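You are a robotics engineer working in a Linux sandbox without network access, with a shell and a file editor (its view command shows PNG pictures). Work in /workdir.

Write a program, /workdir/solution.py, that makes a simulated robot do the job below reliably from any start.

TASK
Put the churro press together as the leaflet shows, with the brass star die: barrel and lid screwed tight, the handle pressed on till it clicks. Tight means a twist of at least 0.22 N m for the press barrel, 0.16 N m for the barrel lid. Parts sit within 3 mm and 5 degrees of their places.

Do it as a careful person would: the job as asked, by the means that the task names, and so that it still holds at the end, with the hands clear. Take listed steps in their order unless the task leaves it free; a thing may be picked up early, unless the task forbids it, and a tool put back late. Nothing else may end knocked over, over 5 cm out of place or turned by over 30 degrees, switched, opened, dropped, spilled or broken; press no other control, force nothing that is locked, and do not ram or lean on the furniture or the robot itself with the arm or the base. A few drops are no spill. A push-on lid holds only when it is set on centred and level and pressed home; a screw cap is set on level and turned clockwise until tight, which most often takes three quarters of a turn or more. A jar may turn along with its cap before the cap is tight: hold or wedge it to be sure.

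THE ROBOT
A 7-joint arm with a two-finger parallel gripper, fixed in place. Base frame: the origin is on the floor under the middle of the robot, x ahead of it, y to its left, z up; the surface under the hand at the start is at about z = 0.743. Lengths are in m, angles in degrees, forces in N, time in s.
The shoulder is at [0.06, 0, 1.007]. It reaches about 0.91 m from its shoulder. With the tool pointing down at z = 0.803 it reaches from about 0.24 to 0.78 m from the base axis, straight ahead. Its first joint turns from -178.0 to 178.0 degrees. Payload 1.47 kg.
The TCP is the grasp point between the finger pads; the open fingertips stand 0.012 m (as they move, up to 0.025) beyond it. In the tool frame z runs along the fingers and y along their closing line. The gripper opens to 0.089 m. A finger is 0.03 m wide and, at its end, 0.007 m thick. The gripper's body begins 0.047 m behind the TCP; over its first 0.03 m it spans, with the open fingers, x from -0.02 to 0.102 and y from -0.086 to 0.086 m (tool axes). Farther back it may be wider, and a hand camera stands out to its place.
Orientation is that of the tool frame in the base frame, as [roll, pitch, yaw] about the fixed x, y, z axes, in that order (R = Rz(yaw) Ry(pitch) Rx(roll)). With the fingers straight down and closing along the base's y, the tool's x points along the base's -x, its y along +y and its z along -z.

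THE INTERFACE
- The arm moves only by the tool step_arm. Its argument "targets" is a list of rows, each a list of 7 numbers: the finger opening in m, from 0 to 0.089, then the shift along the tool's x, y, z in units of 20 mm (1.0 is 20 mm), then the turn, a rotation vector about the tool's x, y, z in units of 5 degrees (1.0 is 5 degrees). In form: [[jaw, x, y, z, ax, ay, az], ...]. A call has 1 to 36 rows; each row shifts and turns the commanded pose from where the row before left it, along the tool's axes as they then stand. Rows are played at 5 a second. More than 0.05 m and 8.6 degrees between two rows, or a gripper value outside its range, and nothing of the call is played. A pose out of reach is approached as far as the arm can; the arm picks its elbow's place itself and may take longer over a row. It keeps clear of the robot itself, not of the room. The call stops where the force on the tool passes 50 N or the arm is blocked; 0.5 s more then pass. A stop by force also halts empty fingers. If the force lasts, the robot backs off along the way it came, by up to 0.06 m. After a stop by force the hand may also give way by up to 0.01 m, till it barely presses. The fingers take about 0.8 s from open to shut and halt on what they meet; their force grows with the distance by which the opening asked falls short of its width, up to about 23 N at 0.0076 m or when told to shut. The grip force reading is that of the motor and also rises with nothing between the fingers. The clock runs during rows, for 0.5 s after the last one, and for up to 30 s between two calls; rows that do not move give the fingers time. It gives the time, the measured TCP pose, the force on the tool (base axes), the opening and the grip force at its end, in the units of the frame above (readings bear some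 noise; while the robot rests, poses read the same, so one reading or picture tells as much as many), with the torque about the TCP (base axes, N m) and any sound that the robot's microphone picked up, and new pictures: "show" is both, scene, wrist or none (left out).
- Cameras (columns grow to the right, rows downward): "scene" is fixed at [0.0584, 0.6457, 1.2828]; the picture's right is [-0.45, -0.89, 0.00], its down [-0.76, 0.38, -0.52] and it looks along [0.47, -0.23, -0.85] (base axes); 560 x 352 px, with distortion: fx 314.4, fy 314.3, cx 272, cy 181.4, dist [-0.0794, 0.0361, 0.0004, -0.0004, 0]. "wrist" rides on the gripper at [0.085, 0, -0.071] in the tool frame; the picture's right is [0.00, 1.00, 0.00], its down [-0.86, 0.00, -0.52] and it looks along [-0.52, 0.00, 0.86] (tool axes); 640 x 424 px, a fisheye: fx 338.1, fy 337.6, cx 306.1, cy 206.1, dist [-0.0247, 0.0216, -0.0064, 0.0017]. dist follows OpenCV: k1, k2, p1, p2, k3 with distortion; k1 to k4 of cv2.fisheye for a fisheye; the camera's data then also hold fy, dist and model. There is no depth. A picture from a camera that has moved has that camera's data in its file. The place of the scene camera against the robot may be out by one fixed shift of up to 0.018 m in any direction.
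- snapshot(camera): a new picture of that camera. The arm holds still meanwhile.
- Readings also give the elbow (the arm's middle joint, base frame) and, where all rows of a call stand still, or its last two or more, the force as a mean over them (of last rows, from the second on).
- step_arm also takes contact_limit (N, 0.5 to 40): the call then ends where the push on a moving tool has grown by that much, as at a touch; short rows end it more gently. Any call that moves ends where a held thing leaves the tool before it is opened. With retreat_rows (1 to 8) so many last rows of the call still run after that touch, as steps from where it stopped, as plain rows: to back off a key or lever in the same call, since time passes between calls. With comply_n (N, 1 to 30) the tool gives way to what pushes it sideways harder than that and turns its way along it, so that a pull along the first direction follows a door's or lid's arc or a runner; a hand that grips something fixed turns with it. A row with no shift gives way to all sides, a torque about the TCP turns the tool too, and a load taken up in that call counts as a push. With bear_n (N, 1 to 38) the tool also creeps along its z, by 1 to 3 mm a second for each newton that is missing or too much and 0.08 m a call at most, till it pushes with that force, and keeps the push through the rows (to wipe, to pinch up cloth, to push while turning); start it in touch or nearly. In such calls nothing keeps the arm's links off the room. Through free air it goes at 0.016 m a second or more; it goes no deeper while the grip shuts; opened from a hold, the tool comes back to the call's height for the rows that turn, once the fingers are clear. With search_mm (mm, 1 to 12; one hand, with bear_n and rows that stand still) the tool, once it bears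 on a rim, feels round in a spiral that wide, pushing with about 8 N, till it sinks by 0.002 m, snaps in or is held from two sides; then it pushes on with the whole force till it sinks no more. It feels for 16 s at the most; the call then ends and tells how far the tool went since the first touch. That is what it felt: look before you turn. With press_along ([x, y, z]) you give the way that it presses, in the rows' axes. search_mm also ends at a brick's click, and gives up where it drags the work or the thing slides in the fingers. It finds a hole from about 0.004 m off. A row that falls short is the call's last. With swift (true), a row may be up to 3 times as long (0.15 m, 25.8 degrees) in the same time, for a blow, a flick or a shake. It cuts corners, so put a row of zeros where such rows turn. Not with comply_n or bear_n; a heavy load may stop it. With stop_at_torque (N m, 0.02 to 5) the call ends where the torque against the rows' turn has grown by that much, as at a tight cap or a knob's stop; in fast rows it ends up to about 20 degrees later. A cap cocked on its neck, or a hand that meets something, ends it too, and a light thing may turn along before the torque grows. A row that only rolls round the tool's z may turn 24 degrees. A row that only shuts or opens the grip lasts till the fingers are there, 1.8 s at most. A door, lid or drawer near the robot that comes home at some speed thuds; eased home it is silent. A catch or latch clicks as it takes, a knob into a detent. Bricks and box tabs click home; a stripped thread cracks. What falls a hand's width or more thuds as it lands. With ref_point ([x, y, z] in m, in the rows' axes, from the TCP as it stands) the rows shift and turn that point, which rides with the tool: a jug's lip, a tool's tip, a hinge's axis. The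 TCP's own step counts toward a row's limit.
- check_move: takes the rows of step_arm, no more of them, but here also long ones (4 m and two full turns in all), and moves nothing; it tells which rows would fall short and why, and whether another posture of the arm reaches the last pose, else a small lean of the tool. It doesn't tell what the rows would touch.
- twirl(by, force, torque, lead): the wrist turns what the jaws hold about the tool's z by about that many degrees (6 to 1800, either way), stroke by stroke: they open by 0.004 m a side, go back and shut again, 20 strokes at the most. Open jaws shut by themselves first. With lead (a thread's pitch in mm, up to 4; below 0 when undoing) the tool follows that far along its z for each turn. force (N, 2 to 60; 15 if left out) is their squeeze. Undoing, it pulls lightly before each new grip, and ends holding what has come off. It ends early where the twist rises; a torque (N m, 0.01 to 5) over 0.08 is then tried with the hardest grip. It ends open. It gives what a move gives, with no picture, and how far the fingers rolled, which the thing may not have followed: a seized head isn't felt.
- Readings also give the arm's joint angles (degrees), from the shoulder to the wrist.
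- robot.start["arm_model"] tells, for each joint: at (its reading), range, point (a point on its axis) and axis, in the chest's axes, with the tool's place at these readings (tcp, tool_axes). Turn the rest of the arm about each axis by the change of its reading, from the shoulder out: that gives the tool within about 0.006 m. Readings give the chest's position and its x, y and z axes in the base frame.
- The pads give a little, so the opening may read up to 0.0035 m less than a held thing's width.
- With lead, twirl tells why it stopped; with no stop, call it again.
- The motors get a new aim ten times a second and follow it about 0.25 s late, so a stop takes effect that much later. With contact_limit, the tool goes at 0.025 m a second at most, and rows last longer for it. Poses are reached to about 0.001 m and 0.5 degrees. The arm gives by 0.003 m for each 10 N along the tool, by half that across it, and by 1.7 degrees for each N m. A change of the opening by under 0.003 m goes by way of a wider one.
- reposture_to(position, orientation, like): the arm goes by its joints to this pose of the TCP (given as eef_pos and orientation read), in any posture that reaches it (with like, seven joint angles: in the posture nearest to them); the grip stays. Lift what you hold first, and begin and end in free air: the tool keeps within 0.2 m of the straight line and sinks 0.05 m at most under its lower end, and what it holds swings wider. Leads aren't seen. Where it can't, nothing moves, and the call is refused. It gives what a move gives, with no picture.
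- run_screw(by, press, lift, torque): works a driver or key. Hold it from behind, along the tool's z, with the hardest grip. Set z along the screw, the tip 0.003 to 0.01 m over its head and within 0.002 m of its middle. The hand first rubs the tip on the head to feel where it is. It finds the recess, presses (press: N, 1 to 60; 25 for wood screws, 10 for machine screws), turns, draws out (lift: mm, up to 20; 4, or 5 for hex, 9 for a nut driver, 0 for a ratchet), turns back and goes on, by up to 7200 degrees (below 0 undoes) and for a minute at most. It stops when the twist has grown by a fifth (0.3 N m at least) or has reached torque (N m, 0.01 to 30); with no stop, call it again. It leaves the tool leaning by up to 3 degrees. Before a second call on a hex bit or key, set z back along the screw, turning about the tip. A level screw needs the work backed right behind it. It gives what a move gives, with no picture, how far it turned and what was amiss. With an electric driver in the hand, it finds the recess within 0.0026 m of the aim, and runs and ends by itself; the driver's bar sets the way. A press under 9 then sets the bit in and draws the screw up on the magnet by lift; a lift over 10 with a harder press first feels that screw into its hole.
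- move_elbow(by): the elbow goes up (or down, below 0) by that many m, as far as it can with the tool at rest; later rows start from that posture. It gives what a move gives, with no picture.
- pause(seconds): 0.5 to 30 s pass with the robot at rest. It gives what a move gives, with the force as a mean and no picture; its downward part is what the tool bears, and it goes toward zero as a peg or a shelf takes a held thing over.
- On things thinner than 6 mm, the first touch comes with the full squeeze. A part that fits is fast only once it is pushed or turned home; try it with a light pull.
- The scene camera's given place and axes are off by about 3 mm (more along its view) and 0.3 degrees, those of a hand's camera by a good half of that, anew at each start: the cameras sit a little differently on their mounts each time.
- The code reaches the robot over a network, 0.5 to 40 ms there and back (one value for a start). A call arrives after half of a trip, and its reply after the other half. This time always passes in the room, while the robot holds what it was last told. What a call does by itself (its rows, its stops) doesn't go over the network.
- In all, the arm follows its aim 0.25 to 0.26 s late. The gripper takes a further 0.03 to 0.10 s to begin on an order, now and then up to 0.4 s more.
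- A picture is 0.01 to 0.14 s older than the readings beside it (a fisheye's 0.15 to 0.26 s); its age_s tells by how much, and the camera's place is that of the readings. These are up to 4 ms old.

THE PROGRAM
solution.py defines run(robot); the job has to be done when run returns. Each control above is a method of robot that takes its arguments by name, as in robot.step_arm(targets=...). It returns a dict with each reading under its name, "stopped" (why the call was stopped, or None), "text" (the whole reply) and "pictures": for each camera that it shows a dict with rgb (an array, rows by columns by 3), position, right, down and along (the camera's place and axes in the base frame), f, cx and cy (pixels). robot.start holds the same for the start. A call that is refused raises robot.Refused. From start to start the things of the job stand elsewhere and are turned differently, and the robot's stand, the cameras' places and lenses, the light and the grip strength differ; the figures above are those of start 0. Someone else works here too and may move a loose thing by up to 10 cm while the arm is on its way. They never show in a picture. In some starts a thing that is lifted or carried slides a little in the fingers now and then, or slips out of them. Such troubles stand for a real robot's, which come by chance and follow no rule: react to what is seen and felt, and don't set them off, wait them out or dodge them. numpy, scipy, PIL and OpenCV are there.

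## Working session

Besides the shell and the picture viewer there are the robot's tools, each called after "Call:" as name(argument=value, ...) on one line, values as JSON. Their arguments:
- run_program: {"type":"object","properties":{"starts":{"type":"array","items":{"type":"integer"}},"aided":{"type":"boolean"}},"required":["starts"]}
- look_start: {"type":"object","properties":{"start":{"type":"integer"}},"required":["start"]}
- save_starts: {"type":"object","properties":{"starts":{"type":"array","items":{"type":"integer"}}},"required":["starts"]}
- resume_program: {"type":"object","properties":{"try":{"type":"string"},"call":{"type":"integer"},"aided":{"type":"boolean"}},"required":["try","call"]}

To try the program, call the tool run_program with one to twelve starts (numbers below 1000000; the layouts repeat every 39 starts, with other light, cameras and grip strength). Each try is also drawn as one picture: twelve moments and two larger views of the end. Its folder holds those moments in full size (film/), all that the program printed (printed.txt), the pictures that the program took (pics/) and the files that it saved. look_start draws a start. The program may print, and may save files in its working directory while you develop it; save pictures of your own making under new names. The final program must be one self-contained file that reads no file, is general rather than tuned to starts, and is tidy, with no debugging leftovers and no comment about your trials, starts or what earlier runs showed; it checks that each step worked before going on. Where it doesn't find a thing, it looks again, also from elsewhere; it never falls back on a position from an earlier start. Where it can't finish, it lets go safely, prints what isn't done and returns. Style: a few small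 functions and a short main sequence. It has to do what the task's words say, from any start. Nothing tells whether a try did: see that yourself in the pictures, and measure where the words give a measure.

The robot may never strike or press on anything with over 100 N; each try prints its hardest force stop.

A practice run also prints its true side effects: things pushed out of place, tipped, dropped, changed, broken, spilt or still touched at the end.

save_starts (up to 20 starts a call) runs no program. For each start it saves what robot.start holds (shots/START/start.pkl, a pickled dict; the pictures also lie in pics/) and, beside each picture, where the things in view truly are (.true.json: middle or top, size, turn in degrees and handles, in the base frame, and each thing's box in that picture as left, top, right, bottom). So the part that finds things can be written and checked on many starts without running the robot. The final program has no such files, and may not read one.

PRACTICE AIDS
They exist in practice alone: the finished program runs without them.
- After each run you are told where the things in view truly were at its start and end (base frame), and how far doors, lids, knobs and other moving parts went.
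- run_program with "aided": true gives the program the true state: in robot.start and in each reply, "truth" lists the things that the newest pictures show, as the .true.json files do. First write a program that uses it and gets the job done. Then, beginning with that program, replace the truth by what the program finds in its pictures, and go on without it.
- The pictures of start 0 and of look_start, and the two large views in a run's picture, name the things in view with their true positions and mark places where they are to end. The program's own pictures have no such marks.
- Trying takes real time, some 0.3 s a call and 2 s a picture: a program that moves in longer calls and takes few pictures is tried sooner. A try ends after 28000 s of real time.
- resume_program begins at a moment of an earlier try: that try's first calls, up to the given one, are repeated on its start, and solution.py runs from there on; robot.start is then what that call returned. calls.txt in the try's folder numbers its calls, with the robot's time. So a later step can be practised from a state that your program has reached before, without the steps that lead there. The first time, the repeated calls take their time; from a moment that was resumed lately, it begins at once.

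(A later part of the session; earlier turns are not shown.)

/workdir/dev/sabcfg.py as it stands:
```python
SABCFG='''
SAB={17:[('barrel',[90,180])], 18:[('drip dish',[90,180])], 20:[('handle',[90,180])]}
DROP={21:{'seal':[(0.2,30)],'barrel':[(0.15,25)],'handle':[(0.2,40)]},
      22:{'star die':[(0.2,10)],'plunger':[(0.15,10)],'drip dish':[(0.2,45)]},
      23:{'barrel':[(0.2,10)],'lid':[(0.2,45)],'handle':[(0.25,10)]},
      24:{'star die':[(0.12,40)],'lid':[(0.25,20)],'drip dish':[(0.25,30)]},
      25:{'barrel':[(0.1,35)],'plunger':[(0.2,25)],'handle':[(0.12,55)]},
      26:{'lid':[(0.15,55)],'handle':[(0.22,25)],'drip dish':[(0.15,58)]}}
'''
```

Call:
run_program(starts=[17,18,20,21,22,23,24,25,26], aided=true)

```text
start 17: the program ran to its end; ended at 1377 s after 984 calls; force stops 0; side effects: none; picture: runs/025_start17/film.png
truly, at the start (base frame, m): churro press stand middle [0.332, 0.592, 0.776], turned -26.0 degrees; barrel seal middle [0.366, 0.384, 0.75], turned -42.0 degrees; star die middle [0.1, 0.51, 0.756], turned 76.0 degrees; press plunger middle [0.249, 0.76, 0.809], turned -76.0 degrees; drip dish middle [0.445, 0.434, 0.751], turned -2.0 degrees; press barrel middle [0.045, 0.69, 0.797], turned 130.0 degrees; barrel lid middle [0.488, 0.54, 0.754], turned -53.0 degrees; wooden handle middle [0.249, 0.483, 0.753], turned -51.0 degrees; round die middle [0.162, 0.6, 0.763], turned -45.0 degrees
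truly, at the end (base frame, m): churro press stand middle [0.328, 0.58, 0.776], turned -25.0 degrees; barrel seal middle [0.338, 0.603, 0.799], turned -50.0 degrees; press barrel middle [0.338, 0.603, 0.856], turned 9.0 degrees; barrel lid middle [0.338, 0.603, 0.915], turned -50.0 degrees; wooden handle middle [0.338, 0.603, 0.948], turned -25.0 degrees; round die middle [0.162, 0.6, 0.763], turned -45.0 degrees; churro press leaflet middle [0.531, 0.781, 0.873], turned -50.0 degrees
truly, parts that move: brown carton right wall turns from 90 (shut) to 0 (open) degrees: 2 at the start, 2 to 2 on the way, 2 at the end; brown carton back bottom flap turns from 90 (shut) to 0 (open) degrees: 0 at the start, 0 to 0 on the way, 0 at the end; brown carton right bottom flap turns from 90 (shut) to 0 (open) degrees: -0 at the start, -0 to -0 on the way, -0 at the end; brown carton right top flap turns from 90 (shut) to 0 (open) degrees: -0 at the start, -0 to -0 on the way, -0 at the end; brown carton back wall turns from 90 (shut) to 0 (open) degrees: 178 at the start, 178 to 178 on the way, 178 at the end
left to do: []

start 18: the program ran to its end; ended at 1219 s after 868 calls; force stops 0; side effects: none; picture: runs/025_start18/film.png
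truly, at the start (base frame, m): churro press stand middle [0.386, 0.467, 0.776], turned -72.0 degrees; barrel seal middle [0.357, 0.26, 0.751], turned -71.0 degrees; star die middle [0.074, 0.435, 0.759], turned 38.0 degrees; press plunger middle [0.171, 0.568, 0.809], turned 121.0 degrees; drip dish middle [0.451, 0.303, 0.751], turned 114.0 degrees; press barrel middle [0.267, 0.593, 0.798], turned -31.0 degrees; barrel lid middle [0.257, 0.36, 0.754], turned -35.0 degrees; wooden handle middle [0.6, 0.292, 0.753], turned -76.0 degrees; round die middle [0.197, 0.424, 0.763], turned -45.0 degrees; scourer pack middle [0.024, 0.554, 0.757], turned 48.0 degrees; descaler tub middle [0.103, 0.638, 0.76], turned -39.0 degrees
truly, at the end (base frame, m): churro press stand middle [0.386, 0.467, 0.776], turned -73.0 degrees; barrel seal middle [0.409, 0.474, 0.799], turned -71.0 degrees; press plunger middle [0.409, 0.474, 0.883], turned 122.0 degrees; drip dish middle [0.409, 0.473, 0.763], turned 40.0 degrees; press barrel middle [0.41, 0.474, 0.856], turned -43.0 degrees; barrel lid middle [0.41, 0.474, 0.915], turned -31.0 degrees; wooden handle middle [0.409, 0.474, 0.948], turned -74.0 degrees; churro press leaflet middle [0.578, 0.596, 0.873], turned -42.0 degrees; round die middle [0.197, 0.424, 0.763], turned -45.0 degrees
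truly, parts that move: brown carton back bottom flap turns from 90 (shut) to 0 (open) degrees: 0 at the start, 0 to 0 on the way, 0 at the end; brown carton right wall turns from 90 (shut) to 0 (open) degrees: 2 at the start, 2 to 2 on the way, 2 at the end; brown carton right bottom flap turns from 90 (shut) to 0 (open) degrees: -0 at the start, -0 to -0 on the way, -0 at the end; brown carton right top flap turns from 90 (shut) to 0 (open) degrees: -0 at the start, -0 to -0 on the way, -0 at the end
left to do: []

start 20: the program ran to its end; ended at 1438 s after 973 calls; force stops 0; side effects: none; picture: runs/025_start20/film.png
truly, at the start (base frame, m): churro press stand middle [0.304, 0.504, 0.776], turned 62.0 degrees; barrel seal middle [0.339, 0.268, 0.753], turned -45.0 degrees; star die middle [0.258, 0.664, 0.759], turned 169.0 degrees; press plunger middle [0.008, 0.521, 0.808], turned -51.0 degrees; drip dish middle [0.408, 0.216, 0.751], turned 26.0 degrees; press barrel middle [0.208, 0.303, 0.798], turned -41.0 degrees; barrel lid middle [0.297, 0.206, 0.754], turned -133.0 degrees; wooden handle middle [0.406, 0.36, 0.753], turned -19.0 degrees; round die middle [0.162, 0.459, 0.763], turned -45.0 degrees; scourer pack middle [-0.011, 0.59, 0.757], turned 48.0 degrees; descaler tub middle [0.068, 0.673, 0.76], turned -39.0 degrees; tablet pack middle [-0.078, 0.65, 0.758], turned 43.0 degrees; test strip pack middle [0.006, 0.735, 0.752], turned 46.0 degrees
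truly, at the end (base frame, m): churro press stand middle [0.303, 0.504, 0.776], turned 62.0 degrees; barrel seal middle [0.282, 0.516, 0.799], turned -30.0 degrees; press barrel middle [0.281, 0.516, 0.856], turned -57.0 degrees; barrel lid middle [0.281, 0.516, 0.915], turned -134.0 degrees; wooden handle middle [0.281, 0.515, 0.948], turned -118.0 degrees; round die middle [0.162, 0.459, 0.763], turned -45.0 degrees; churro press leaflet middle [0.521, 0.651, 0.873], turned -50.0 degrees; descaler tub middle [0.068, 0.673, 0.76], turned -39.0 degrees; scourer pack middle [-0.011, 0.59, 0.757], turned 48.0 degrees
truly, parts that move: brown carton right top flap turns from 90 (shut) to 0 (open) degrees: -0 at the start, -0 to -0 on the way, -0 at the end; brown carton right bottom flap turns from 90 (shut) to 0 (open) degrees: -0 at the start, -0 to -0 on the way, -0 at the end; brown carton right wall turns from 90 (shut) to 0 (open) degrees: 2 at the start, 2 to 2 on the way, 2 at the end
left to do: []

start 21: the program ran to its end; ended at 1873 s after 1284 calls; force stops 0; side effects: ch barrel on the floor; picture: runs/025_start21/film.png
truly, at the start (base frame, m): churro press stand middle [0.427, 0.522, 0.776], turned 48.0 degrees; barrel seal middle [0.376, 0.383, 0.745], turned -49.0 degrees; star die middle [0.182, 0.628, 0.759], turned 169.0 degrees; press plunger middle [0.245, 0.697, 0.809], turned -105.0 degrees; drip dish middle [0.192, 0.437, 0.751], turned -82.0 degrees; press barrel middle [0.279, 0.571, 0.798], turned -34.0 degrees; barrel lid middle [0.472, 0.33, 0.754], turned 75.0 degrees; wooden handle middle [0.402, 0.263, 0.753], turned 117.0 degrees; round die middle [0.162, 0.53, 0.763], turned -45.0 degrees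; scourer pack middle [-0.011, 0.66, 0.757], turned 48.0 degrees; tablet pack middle [-0.078, 0.721, 0.758], turned 43.0 degrees; descaler tub middle [0.068, 0.744, 0.76], turned -39.0 degrees
truly, at the end (base frame, m): churro press stand middle [0.426, 0.522, 0.776], turned 48.0 degrees; barrel seal middle [0.407, 0.539, 0.799], turned 3.0 degrees; star die middle [0.407, 0.539, 0.801], turned 135.0 degrees; press plunger middle [0.245, 0.697, 0.809], turned -105.0 degrees; drip dish middle [0.192, 0.437, 0.751], turned -82.0 degrees; barrel lid middle [0.472, 0.33, 0.754], turned 75.0 degrees; wooden handle middle [0.402, 0.263, 0.753], turned 117.0 degrees; round die middle [0.162, 0.53, 0.763], turned -45.0 degrees; churro press leaflet middle [0.586, 0.763, 0.873], turned -45.0 degrees
truly, parts that move: brown carton right wall turns from 90 (shut) to 0 (open) degrees: 2 at the start, 2 to 2 on the way, 2 at the end; brown carton right top flap turns from 90 (shut) to 0 (open) degrees: -0 at the start, -0 to -0 on the way, -0 at the end; brown carton right bottom flap turns from 90 (shut) to 0 (open) degrees: -0 at the start, -0 to -0 on the way, -0 at the end
left to do: ['barrel', 'plunger', 'lid', 'handle', 'drip dish']

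start 22: the program ran to its end; ended at 1421 s after 1020 calls; force stops 0; side effects: ch plunger was dropped, not set down; ch die was dropped, not set down; picture: runs/025_start22/film.png
truly, at the start (base frame, m): churro press stand middle [0.309, 0.491, 0.776], turned -40.0 degrees; barrel seal middle [0.314, 0.255, 0.749], turned -50.0 degrees; star die middle [0.209, 0.559, 0.759], turned 44.0 degrees; press plunger middle [-0.006, 0.521, 0.809], turned 127.0 degrees; drip dish middle [0.508, 0.379, 0.751], turned -104.0 degrees; press barrel middle [0.215, 0.696, 0.798], turned -72.0 degrees; barrel lid middle [0.169, 0.383, 0.754], turned -19.0 degrees; wooden handle middle [0.392, 0.387, 0.753], turned -129.0 degrees; round die middle [0.127, 0.494, 0.763], turned -45.0 degrees; scourer pack middle [-0.047, 0.625, 0.757], turned 48.0 degrees; tablet pack middle [-0.114, 0.685, 0.758], turned 43.0 degrees; descaler tub middle [0.033, 0.709, 0.76], turned -39.0 degrees
truly, at the end (base frame, m): churro press stand middle [0.309, 0.491, 0.776], turned -40.0 degrees; barrel seal middle [0.325, 0.509, 0.799], turned -48.0 degrees; press barrel middle [0.325, 0.51, 0.856], turned -76.0 degrees; barrel lid middle [0.325, 0.51, 0.915], turned -12.0 degrees; wooden handle middle [0.325, 0.51, 0.948], turned -41.0 degrees; churro press leaflet middle [0.44, 0.71, 0.873], turned -44.0 degrees; round die middle [0.127, 0.494, 0.763], turned -45.0 degrees
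truly, parts that move: brown carton right wall turns from 90 (shut) to 0 (open) degrees: 2 at the start, 2 to 2 on the way, 2 at the end; brown carton right top flap turns from 90 (shut) to 0 (open) degrees: -0 at the start, -0 to -0 on the way, -0 at the end; brown carton right bottom flap turns from 90 (shut) to 0 (open) degrees: -0 at the start, -0 to -0 on the way, -0 at the end
left to do: []

start 23: the program ran to its end; ended at 1358 s after 946 calls; force stops 0; side effects: ch barrel on the floor; picture: runs/025_start23/film.png
truly, at the start (base frame, m): churro press stand middle [0.42, 0.503, 0.776], turned 29.0 degrees; barrel seal middle [0.4, 0.259, 0.753], turned -30.0 degrees; star die middle [0.125, 0.469, 0.759], turned 134.0 degrees; press plunger middle [0.263, 0.587, 0.809], turned -36.0 degrees; drip dish middle [0.21, 0.344, 0.751], turned -93.0 degrees; press barrel middle [0.27, 0.706, 0.797], turned 178.0 degrees; barrel lid middle [0.552, 0.306, 0.754], turned 86.0 degrees; wooden handle middle [0.289, 0.302, 0.753], turned 26.0 degrees; scourer pack middle [0.059, 0.59, 0.757], turned 48.0 degrees; round die middle [0.233, 0.459, 0.763], turned -45.0 degrees; tablet pack middle [-0.008, 0.65, 0.758], turned 43.0 degrees; descaler tub middle [0.139, 0.673, 0.76], turned -39.0 degrees; test strip pack middle [0.077, 0.735, 0.752], turned 46.0 degrees
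truly, at the end (base frame, m): churro press stand middle [0.42, 0.503, 0.776], turned 29.0 degrees; barrel seal middle [0.409, 0.524, 0.799], turned -26.0 degrees; star die middle [0.408, 0.525, 0.801], turned 104.0 degrees; press plunger middle [0.263, 0.587, 0.809], turned -36.0 degrees; drip dish middle [0.21, 0.344, 0.751], turned -93.0 degrees; barrel lid middle [0.552, 0.306, 0.754], turned 86.0 degrees; wooden handle middle [0.289, 0.302, 0.753], turned 26.0 degrees; round die middle [0.233, 0.459, 0.763], turned -45.0 degrees; churro press leaflet middle [0.608, 0.659, 0.873], turned -35.0 degrees; descaler tub middle [0.139, 0.673, 0.76], turned -39.0 degrees; scourer pack middle [0.059, 0.59, 0.757], turned 48.0 degrees
truly, parts that move: brown carton right bottom flap turns from 90 (shut) to 0 (open) degrees: -0 at the start, -0 to -0 on the way, -0 at the end; brown carton right wall turns from 90 (shut) to 0 (open) degrees: 2 at the start, 2 to 2 on the way, 2 at the end; brown carton right top flap turns from 90 (shut) to 0 (open) degrees: -0 at the start, -0 to -0 on the way, -0 at the end
left to do: ['barrel', 'plunger', 'lid', 'handle', 'drip dish']

start 24: the program ran to its end; ended at 1594 s after 1155 calls; force stops 0; side effects: none; picture: runs/025_start24/film.png
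truly, at the start (base frame, m): churro press stand middle [0.309, 0.494, 0.776], turned -53.0 degrees; barrel seal middle [0.375, 0.278, 0.745], turned -44.0 degrees; star die middle [0.223, 0.635, 0.759], turned -126.0 degrees; press plunger middle [0.115, 0.624, 0.809], turned 88.0 degrees; drip dish middle [0.155, 0.388, 0.751], turned -127.0 degrees; press barrel middle [-0.003, 0.568, 0.798], turned 152.0 degrees; barrel lid middle [0.439, 0.404, 0.754], turned -38.0 degrees; wooden handle middle [0.523, 0.391, 0.753], turned -125.0 degrees; round die middle [0.127, 0.494, 0.763], turned -45.0 degrees
truly, at the end (base frame, m): churro press stand middle [0.309, 0.494, 0.776], turned -54.0 degrees; barrel seal middle [0.329, 0.508, 0.799], turned -41.0 degrees; drip dish middle [0.33, 0.509, 0.763], turned 173.0 degrees; press barrel middle [0.329, 0.508, 0.856], turned 146.0 degrees; barrel lid middle [0.329, 0.508, 0.915], turned -118.0 degrees; wooden handle middle [0.33, 0.508, 0.948], turned -53.0 degrees; round die middle [0.127, 0.494, 0.763], turned -45.0 degrees; churro press leaflet middle [0.512, 0.692, 0.873], turned -39.0 degrees
truly, parts that move: brown carton right top flap turns from 90 (shut) to 0 (open) degrees: -0 at the start, -0 to -0 on the way, -0 at the end; brown carton right wall turns from 90 (shut) to 0 (open) degrees: 2 at the start, 2 to 2 on the way, 2 at the end; brown carton back wall turns from 90 (shut) to 0 (open) degrees: 178 at the start, 178 to 178 on the way, 178 at the end; brown carton right bottom flap turns from 90 (shut) to 0 (open) degrees: -0 at the start, -0 to -0 on the way, -0 at the end
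left to do: []

start 25: the program ran to its end; ended at 1371 s after 927 calls; force stops 0; side effects: none; picture: runs/025_start25/film.png
truly, at the start (base frame, m): churro press stand middle [0.54, 0.048, 0.776], turned -63.0 degrees; barrel seal middle [0.415, -0.095, 0.749], turned -93.0 degrees; star die middle [0.307, 0.249, 0.759], turned -14.0 degrees; press plunger middle [0.562, 0.327, 0.809], turned -98.0 degrees; drip dish middle [0.309, 0.154, 0.751], turned -166.0 degrees; press barrel middle [0.509, 0.196, 0.798], turned -63.0 degrees; barrel lid middle [0.51, -0.094, 0.754], turned 90.0 degrees; wooden handle middle [0.325, 0.023, 0.753], turned -166.0 degrees; round die middle [0.389, 0.21, 0.763], turned -90.0 degrees; short divider middle [0.569, -0.411, 0.77], turned 0.0 degrees
truly, at the end (base frame, m): churro press stand middle [0.541, 0.048, 0.776], turned -65.0 degrees; barrel seal middle [0.564, 0.059, 0.799], turned -97.0 degrees; drip dish middle [0.565, 0.059, 0.763], turned -52.0 degrees; press barrel middle [0.564, 0.059, 0.856], turned -62.0 degrees; barrel lid middle [0.564, 0.059, 0.915], turned 86.0 degrees; wooden handle middle [0.564, 0.059, 0.948], turned 116.0 degrees; churro press leaflet middle [0.803, 0.109, 0.873], turned -97.0 degrees; round die middle [0.389, 0.21, 0.763], turned -90.0 degrees
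truly, parts that move: brown carton right bottom flap turns from 90 (shut) to 0 (open) degrees: -0 at the start, -0 to -0 on the way, -0 at the end; brown carton back top flap turns from 90 (shut) to 0 (open) degrees: 0 at the start, 0 to 0 on the way, 0 at the end; brown carton right top flap turns from 90 (shut) to 0 (open) degrees: -0 at the start, -0 to -0 on the way, -0 at the end; brown carton right wall turns from 90 (shut) to 0 (open) degrees: 2 at the start, 2 to 2 on the way, 2 at the end
left to do: []

start 26: the program ran to its end; ended at 1265 s after 835 calls; force stops 0; side effects: none; picture: runs/025_start26/film.png
truly, at the start (base frame, m): churro press stand middle [0.499, 0.439, 0.776], turned 56.0 degrees; barrel seal middle [0.433, 0.228, 0.753], turned -24.0 degrees; star die middle [0.299, 0.669, 0.756], turned -160.0 degrees; press plunger middle [0.207, 0.576, 0.808], turned 19.0 degrees; drip dish middle [0.54, 0.189, 0.751], turned -3.0 degrees; press barrel middle [0.401, 0.571, 0.798], turned 93.0 degrees; barrel lid middle [0.615, 0.34, 0.754], turned -70.0 degrees; wooden handle middle [0.255, 0.327, 0.753], turned 88.0 degrees; round die middle [0.268, 0.424, 0.763], turned -45.0 degrees; churro press leaflet middle [0.608, 0.646, 0.873], turned -47.0 degrees
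truly, at the end (base frame, m): churro press stand middle [0.499, 0.438, 0.776], turned 55.0 degrees; barrel seal middle [0.477, 0.453, 0.799], turned -25.0 degrees; drip dish middle [0.477, 0.453, 0.763], turned 65.0 degrees; press barrel middle [0.478, 0.453, 0.856], turned 83.0 degrees; barrel lid middle [0.478, 0.453, 0.915], turned -32.0 degrees; wooden handle middle [0.478, 0.453, 0.948], turned 55.0 degrees; churro press leaflet middle [0.608, 0.646, 0.873], turned -47.0 degrees; round die middle [0.268, 0.424, 0.763], turned -45.0 degrees
truly, parts that move: brown carton right top flap turns from 90 (shut) to 0 (open) degrees: -0 at the start, -0 to -0 on the way, -0 at the end; brown carton right wall turns from 90 (shut) to 0 (open) degrees: 2 at the start, 2 to 2 on the way, 2 at the end; brown carton right bottom flap turns from 90 (shut) to 0 (open) degrees: -0 at the start, -0 to -0 on the way, -0 at the end
left to do: []
```

```bash
cd /workdir && ls && ls runs | tail -20 && cat tmp/sum.sh && cat build.sh && wc -l src/*
```

```text
build.sh
dev
pics
runs
shots
solution.py
src
start0
tmp
024_start10
024_start11
024_start12
024_start14
024_start15
024_start16
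024_start2
024_start5
024_start7
024_start8
024_start9
025_start17
025_start18
025_start20
025_start21
025_start22
025_start23
025_start24
025_start25
025_start26
#!/bin/bash
# brief of a batch
for d in /workdir/runs/$1_*; do echo "== $(basename $d) $(tail -1 $d/notes.txt | cut -c1-40)"; grep -E "${2:-TROUBLE|STOP|SHORT|barred|route|ELBOW|CRASH|Error|check:|searched|reposture|heard [^s]}" $d/notes.txt | cut -c1-${3:-170} | head -${4:-14}; done
#!/bin/bash
cd /workdir
if [ "$1" = final ]; then cat src/*.py | grep -v '^ *note(' > solution.py; elif [ "$1" = sab ]; then cat src/*.py dev/wrap.py dev/sabcfg.py dev/sab.py > solution.py; else cat src/*.py dev/wrap.py > solution.py; fi
python -c "import ast;ast.parse(open('/workdir/solution.py').read())" && wc -l solution.py
  151 src/a1_head.py
   95 src/a2_shapes.py
  106 src/a3_parts.py
  117 src/b_arm.py
  169 src/c_view.py
  146 src/d_survey.py
  315 src/e_plan.py
  463 src/f_act.py
 1562 total
```

```bash
cd /workdir && cat src/a1_head* src/a2_shapes* src/a3_parts*
```

```text
"""Puts the churro press together: seal, star die, barrel, plunger, lid, handle and drip dish."""
from contextlib import suppress
from copy import copy
from dataclasses import dataclass, replace
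from functools import partial
from itertools import product

import cv2
import numpy as np
from scipy import ndimage
from scipy.spatial.transform import Rotation

UP = np.array([0.0, 0.0, 1.0])
SHOULDER = np.array([0.06, 0.0, 1.007])
TABLE = 0.743
OPEN = 0.089


class Trouble(Exception):
    """A step did not go as planned."""


# ---------------------------------------------------------------- geometry

def unit(v):
    return v / (np.linalg.norm(v, axis=-1, keepdims=True) + 1e-12)


def level(angle):
    """Horizontal unit vector(s) at an angle (degrees) from the base's x."""
    a = np.radians(angle)
    return np.stack([np.cos(a), np.sin(a), np.zeros_like(a)], -1)


def heading(v):
    return np.degrees(np.arctan2(v[..., 1], v[..., 0]))


def wrap(angle):
    return (angle + 180) % 360 - 180


def angle_between(a, b):
    return np.degrees(np.arccos(np.clip(np.sum(a * b, -1), -1, 1)))


def turn(vector):
    """Rotation matrix of a rotation vector in degrees."""
    return Rotation.from_rotvec(vector, degrees=True).as_matrix()


def turn_between(a, b):
    """The angle between two sets of axes."""
    return np.degrees(np.arccos(np.clip((np.sum(a * b, (-2, -1)) - 1) / 2, -1, 1)))


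def swing(a, b):
    """The shortest rotation that takes direction a to direction b."""
    return turn(unit(np.cross(a, b)) * angle_between(a, b)[..., None])


def hand_axes(yaw, along=-UP):
    """Tool axes with the camera side toward yaw, then leant so that the fingers point along."""
    return swing(-UP, along) @ turn(np.multiply.outer(yaw, UP)) @ np.diag([1.0, -1.0, -1.0])


def hand_yaw(R):
    return heading((swing(R[:, 2], -UP) @ R)[:, 0])


def fingertip(width):
    """How far the fingertips stand beyond the TCP at an opening."""
    return np.sqrt(0.055 ** 2 - (0.035465 - (OPEN - width) / 2) ** 2) - 0.030039


@dataclass
class Pose:
    p: np.ndarray
    R: np.ndarray

    @property
    def axis(self):
        return self.R[..., 2]

    def __matmul__(self, other):
        return Pose(self.p + (self.R @ other.p[..., None])[..., 0], self.R @ other.R)

    def __getitem__(self, index):
        return Pose(self.p[index], self.R[index])

    def inverse(self):
        back = np.swapaxes(self.R, -1, -2)
        return Pose(-(back @ self.p[..., None])[..., 0], back)

    def shifted(self, by):
        return Pose(self.p + by, self.R)

    def carry(self, points):
        """Points of this frame in the base frame."""
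        return points @ np.swapaxes(self.R, -1, -2) + self.p[..., None, :]

    def local(self, points):
        return (points - self.p) @ self.R


def stack(poses):
    return Pose(np.array([pose.p for pose in poses]), np.array([pose.R for pose in poses]))


def backed(hand, by):
    return hand.shifted(-by * hand.axis)


def posture(hand):
    """With the elbow up: the wrist centre, the forearm's direction and the last joint's angle."""
    z = hand.axis
    forearm = unit(unit((hand.p - SHOULDER) * [1, 1, 0]) - 0.6 * UP)
    for _ in range(3):
        offset = unit(forearm - z * np.sum(forearm * z, -1, keepdims=True))
        wrist = hand.p - 0.247 * z - 0.076 * offset
        span = np.linalg.norm(wrist - SHOULDER, axis=-1)
        bend = np.arccos(np.clip((span ** 2 + 0.351 ** 2 - 0.298 ** 2) / (2 * span * 0.351), -1, 1))
        slope = np.arcsin((wrist[..., 2] - SHOULDER[2]) / span) - bend - 0.22
        forearm = level(heading(wrist - SHOULDER)) * np.cos(slope)[..., None] + UP * np.sin(slope)[..., None]
    x = hand.R[..., 0]
    roll = np.degrees(np.arctan2(np.sum(np.cross(offset, x) * z, -1), np.sum(offset * x, -1)))
    return wrist, forearm, roll


def cramp(hand):
    """By how many degrees the wrist comes too near to being straight, or is bent backward."""
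    forearm, side = posture(hand)[1], unit(np.cross(UP, hand.p - SHOULDER))
    inward, aside = (90 - angle_between(hand.axis, way) for way in (np.cross(side, forearm), side))
    return (24 - np.hypot(inward.clip(0), aside)).clip(0) + (-inward).clip(0)


def stretch(hand):
    """How far the arm would have to stretch past its comfortable range; below 0: fold past it."""
    arm = posture(hand)[0] - SHOULDER
    return (np.linalg.norm(arm, axis=-1) - 0.63).clip(0) - (0.14 - np.hypot(arm[..., 0], arm[..., 1])).clip(0)


def reachable(hand):
    return (np.abs(stretch(hand)) < 0.01) & (np.abs(posture(hand)[2]) < 150)


def within_reach(hand):
    """The pose, drawn toward a comfortable distance from the robot."""
    for _ in range(4):
        hand = hand.shifted(-stretch(hand) * level(heading(hand.p - SHOULDER)))
    return hand


# ---------------------------------------------------------------- shapes

class Solid:
    """A box; with a bore given, a tube about z; with a floor's thickness too, a cup."""

    def __init__(self, low, high, bore=None, floor=0.0):
        self.centre, self.half = np.add(high, low) / 2, np.subtract(high, low) / 2
        self.bore, self.floor = bore, floor

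    def raised(self, by):
        return Solid(self.centre - self.half + by * UP, self.centre + self.half + by * UP, self.bore, self.floor)

    def distance(self, points):
        q = np.abs(points - self.centre)
        if self.bore is None:
            q = q - self.half
        else:
            rho = np.hypot(q[..., 0], q[..., 1])
            hollow = self.bore - rho if self.bore else -1
            if self.floor:
                hollow = np.minimum(hollow, points[..., 2] - self.centre[2] + self.half[2] - self.floor)
            q = np.stack([np.maximum(rho - self.half[0], hollow), q[..., 2] - self.half[2]], -1)
        return np.linalg.norm(np.maximum(q, 0), axis=-1) + np.minimum(q.max(-1), 0)

    def edges(self, eye, gap):
        """Points, about gap apart, and tangents of the rims and outlines seen from eye."""
        def line(a, b):
            count = int(np.linalg.norm(b - a) / gap) + 1
            return a + np.outer((np.arange(count) + 0.5) / count, b - a), np.tile(unit(b - a), (count, 1))

        def rim(radius, z):
            angles = np.linspace(0, 360, int(6.3 * radius / gap) + 6, endpoint=False)
            return radius * level(angles) + z * UP, level(angles + 90)

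        radius, _, z = self.half
        if self.bore is None:
            corners = np.array(np.meshgrid(*[[-1, 1]] * 3)).reshape(3, -1).T
            found = [line(a * self.half, b * self.half) for a in corners for b in corners
                     if (a != b).sum() == 1 and a.sum() < b.sum()]
        else:
            toward = eye - self.centre
            spread = np.degrees(np.arccos(min(1.0, radius / (np.hypot(*toward[:2]) + 1e-9))))
            sides = radius * level(heading(toward) + np.array([-spread, spread]))
            found = [rim(r, h) for r, low in ((radius, -z), (self.bore, self.floor - z)) if r for h in (low, z)]
            found += [line(side - z * UP, side + z * UP) for side in sides if spread]
        return np.vstack([f[0] for f in found]) + self.centre, np.vstack([f[1] for f in found])


def tube(radius, low, high, bore=0.0, floor=0.0, x=0.0):
    return Solid((x - radius, -radius, low), (x + radius, radius, high), bore, floor)


def distance(solids, points):
    return np.min([solid.distance(points) for solid in solids], 0)


def outline(solids, eye, gap, hidden=lambda points: 1.0):
    """The edges of a body that neither it nor others (hidden: distance to them) cover."""
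    points, tangents = (np.vstack(v) for v in zip(*(solid.edges(eye, gap) for solid in solids)))
    rays = points[:, None] + unit(eye - points)[:, None] * np.geomspace(0.0004, 0.16, 60)[:, None]
    seen = distance(solids, rays).min(1) > -0.0001
    seen &= np.broadcast_to(hidden(rays[:, 15:]), rays[:, 15:, 0].shape).min(1) > 0
    return points[seen], tangents[seen]


def nearest(things, points):
    """Distance of points from the nearest of the things, each a part with its pose."""
    gaps = np.ones(points.shape[:-1])
    for part, pose in things:
        local = pose.local(points)
        near = (np.abs(local[..., :2]).max(-1) < 0.14) & (local[..., 2] < part.height + 0.04)
        gaps[near] = np.minimum(gaps[near], distance(part.solids, local[near]))
    return gaps


def fingers(width, slack=0.0):
    """The fingers and their links in the tool frame, tips first; slack: how much wider each may open."""
    y, z, out = width / 2, fingertip(width), width / 2 + slack
    boxes = [(0.015, y, out + 0.007, z - 0.02, z), (0.015, y, out + 0.013, z - 0.045, z - 0.018),
             (0.016, y, out + 0.026, z - 0.07, z - 0.045), (0.018, y / 2, out * 0.6 + 0.058, -0.08, z - 0.068)]
    return [Solid((-x, min(side * a, side * b), low), (x, max(side * a, side * b), high))
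            for x, a, b, low, high in boxes for side in (-1, 1)]


HAND_BODY = [Solid((-0.026, -0.05, -0.09), (0.026, 0.05, -0.05)),
             Solid((-0.038, -0.05, -0.15), (0.038, 0.05, -0.09)),
             Solid((-0.054, -0.018, -0.12), (-0.038, 0.018, -0.075)),
             Solid((0.07, -0.022, -0.105), (0.106, 0.022, -0.056)),
             tube(0.046, -0.2, -0.15), tube(0.046, -0.28, -0.24)]


def wire(solids, gap):
    return np.vstack([solid.edges(solid.centre, gap)[0] for solid in solids])


# ---------------------------------------------------------------- the parts

# Colours as ranges of log(red / green), log(green / blue) and brightness, with the mat as reference.
MAT_RGB = np.array([75.0, 98.0, 83.5])
GREEN = (-0.36, -0.12), (0.07, 0.24), (15, 170)
GREY = (-0.10, 0.10), (-0.09, 0.10), (25, 400)
STEEL = *GREY[:2], (78, 400)
BLACK = *GREY[:2], (15, 100)
WHITE = (-0.06, 0.11), (-0.02, 0.14), (85, 400)
WOOD = (0.13, 0.38), (0.22, 0.54), (45, 220)
RED = (0.15, 1.4), (-0.1, 0.2), (25, 220)
ORANGE = (0.36, 1.1), (0.26, 1.1), (40, 220)
BRASS = (0.0, 0.8), (0.5, 2.0), (25, 300)


def ring(radius, z, count=12):
    return radius * level(np.arange(count) * 360 / count) + z * UP


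def resting(height=0.0, tilt=0.0, roll=0.0):
    """A way to lie on the mat: the height of the origin, and the turns from upright about y and x."""
    return Pose(height * UP, turn([0, tilt, 0]) @ turn([roll, 0, 0]))


@dataclass(eq=False)
class Part:
    """A part in its own frame: origin in the middle of its underside, z up its axis."""
    name: str
    solids: list
    colour: tuple
    spots: np.ndarray               # where that colour shows from above
    rests: tuple = (resting(),)     # ways in which it is laid out
    falls: tuple = ()               # further ways to lie after a fall
    twins: int = 1                  # ways to lie, rolled about x, that look alike from afar
    period: float = 0               # turn about z that brings it back onto itself; 0 if round
    width: float = 0.0              # between the fingers
    grip: float = 0.0               # height on the axis where the fingers hold it
    depth: float = 0.0              # how far the fingertips go past that height
    regrip: tuple = ()              # another width and height, for standing it up again
    mouth: float = 0.0              # height of the origin over the mat where it first meets the press
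    seat: float = 0.0               # that height in the finished press
    give: float = 0.002             # how far over its seat it may be let go
    least: float = 0.2              # a fit to the pictures below this is some other thing
    wobble: float = 2.5             # a tilt that pictures do not tell from upright
    torque: float = 0.0             # for a thread: the twist that it is tightened to

    @property
    def height(self):
        return max(solid.centre[2] + solid.half[2] for solid in self.solids)

    @property
    def yaws(self):
        """Turns about z after which it looks the same."""
        return np.arange(0.0, 360, self.period or 10)

    @property
    def landing(self):
        """Height of the origin once it is put on, before any screwing."""
        return self.seat + (THREAD_LENGTH if self.torque else 0.0)


THREAD_LENGTH, THREAD_PITCH = 0.006, 0.003

# The stand's frame: origin on the mat under the neck, x along the bridge, -y toward the front.
PLATE_TOP = 0.010
PLATE = Solid((-0.068, -0.095, 0.002), (0.068, 0.045, PLATE_TOP))
NECK = Part('neck', [tube(0.024, 0.054, 0.066, bore=0.0147), tube(0.0147, 0.054, 0.0643, bore=0.0137)],
            RED, ring(0.04, PLATE_TOP), width=0.048, grip=0.06, depth=0.005)
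STAND = Part('stand', NECK.solids + [
    PLATE, Solid((-0.064, -0.0116, 0.048), (0.064, 0.0116, 0.0535)), tube(0.034, 0.049, 0.0537, bore=0.0137),
    *(tube(0.0068, PLATE_TOP, 0.048, x=x) for x in (-0.055, 0.055)),
    *(tube(0.0039, 0.0535, 0.0545, x=x) for x in (-0.055, 0.055))],
    RED, ring(0.06, PLATE_TOP, 24) - [0, 0.025, 0], period=360)

SEAL = Part('seal', [tube(0.0295, 0.0008, 0.0039, bore=0.0248)], ORANGE, ring(0.0272, 0.003),
            rests=(resting(), resting(0.004), resting(0.008)),
            width=0.059, grip=0.002, depth=0.003, mouth=0.066, seat=0.054, give=0.006)
DIE = Part('star die', [tube(0.0125, 0.001, 0.024), tube(0.0228, 0.0245, 0.031)], BRASS,
           np.vstack([ring(0.016, 0.029, 8), ring(0.005, 0.012, 4)]),
           rests=(resting(), resting(0.009, 66)), falls=(resting(0.031, 180),), regrip=(0.025, 0.013),
           width=0.046, grip=0.028, depth=0.006, mouth=0.066, seat=0.042, give=0.012)
BARREL = Part('barrel', [tube(0.028, 0.0005, 0.1096, bore=0.0245)], GREY, ring(0.0262, 0.1096),
              falls=(resting(0.028, 90),), regrip=(0.056, 0.075),
              width=0.056, grip=0.097, depth=0.015, mouth=0.074, seat=0.058, torque=0.33)
PLUNGER = Part('plunger', [tube(0.024, 0.002, 0.015), tube(0.0049, 0.015, 0.1305)], WHITE, ring(0.016, 0.012),
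               falls=(resting(0.026, 99.4),), regrip=(0.010, 0.06),
               width=0.010, grip=0.122, depth=0.012, mouth=0.168, seat=0.074, give=0.008)
LID = Part('lid', [tube(0.024, 0.001, 0.01, bore=0.009), tube(0.0287, 0.01, 0.0232, bore=0.0051)], BLACK, ring(0.018, 0.019),
           falls=(resting(0.0232, 180), resting(0.0287, 90)), twins=2, regrip=(0.058, 0.014),
           width=0.058, grip=0.0165, depth=0.0065, mouth=0.206, seat=0.1605, torque=0.27)
HANDLE = Part('handle', [tube(0.0098, 0, 0.0207), Solid((-0.0475, -0.0086, 0.002), (0.0475, 0.0086, 0.0167))],
              WOOD, np.array([(x, 0, 0.012) for x in (-0.04, -0.03, -0.02, 0.02, 0.03, 0.04)]), period=180,
              falls=(resting(0.0207, 180), resting(0.0098, 0, 90), resting(0.0475, 90)), twins=4,
              width=0.022, grip=0.0105, depth=0.0075, mouth=0.206, seat=0.1945, wobble=10)
DISH = Part('drip dish', [tube(0.029, 0, 0.017, bore=0.026, floor=0.0035)], STEEL,
            np.vstack([ring(0.0275, 0.017), ring(0.01, 0.004)]),
            falls=(resting(0.017, 180), resting(0.029, 90)), twins=2,
            width=0.058, grip=0.0095, depth=0.0055, mouth=0.012, seat=0.012, give=0.003, least=0.33)
PARTS = [SEAL, DIE, BARREL, PLUNGER, LID, HANDLE, DISH]


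def with_parts(base, parts):
    """The stand and the parts in their places on it, as one body."""
    return replace(base, solids=base.solids + [solid.raised(part.seat) for part in parts for solid in part.solids])
```

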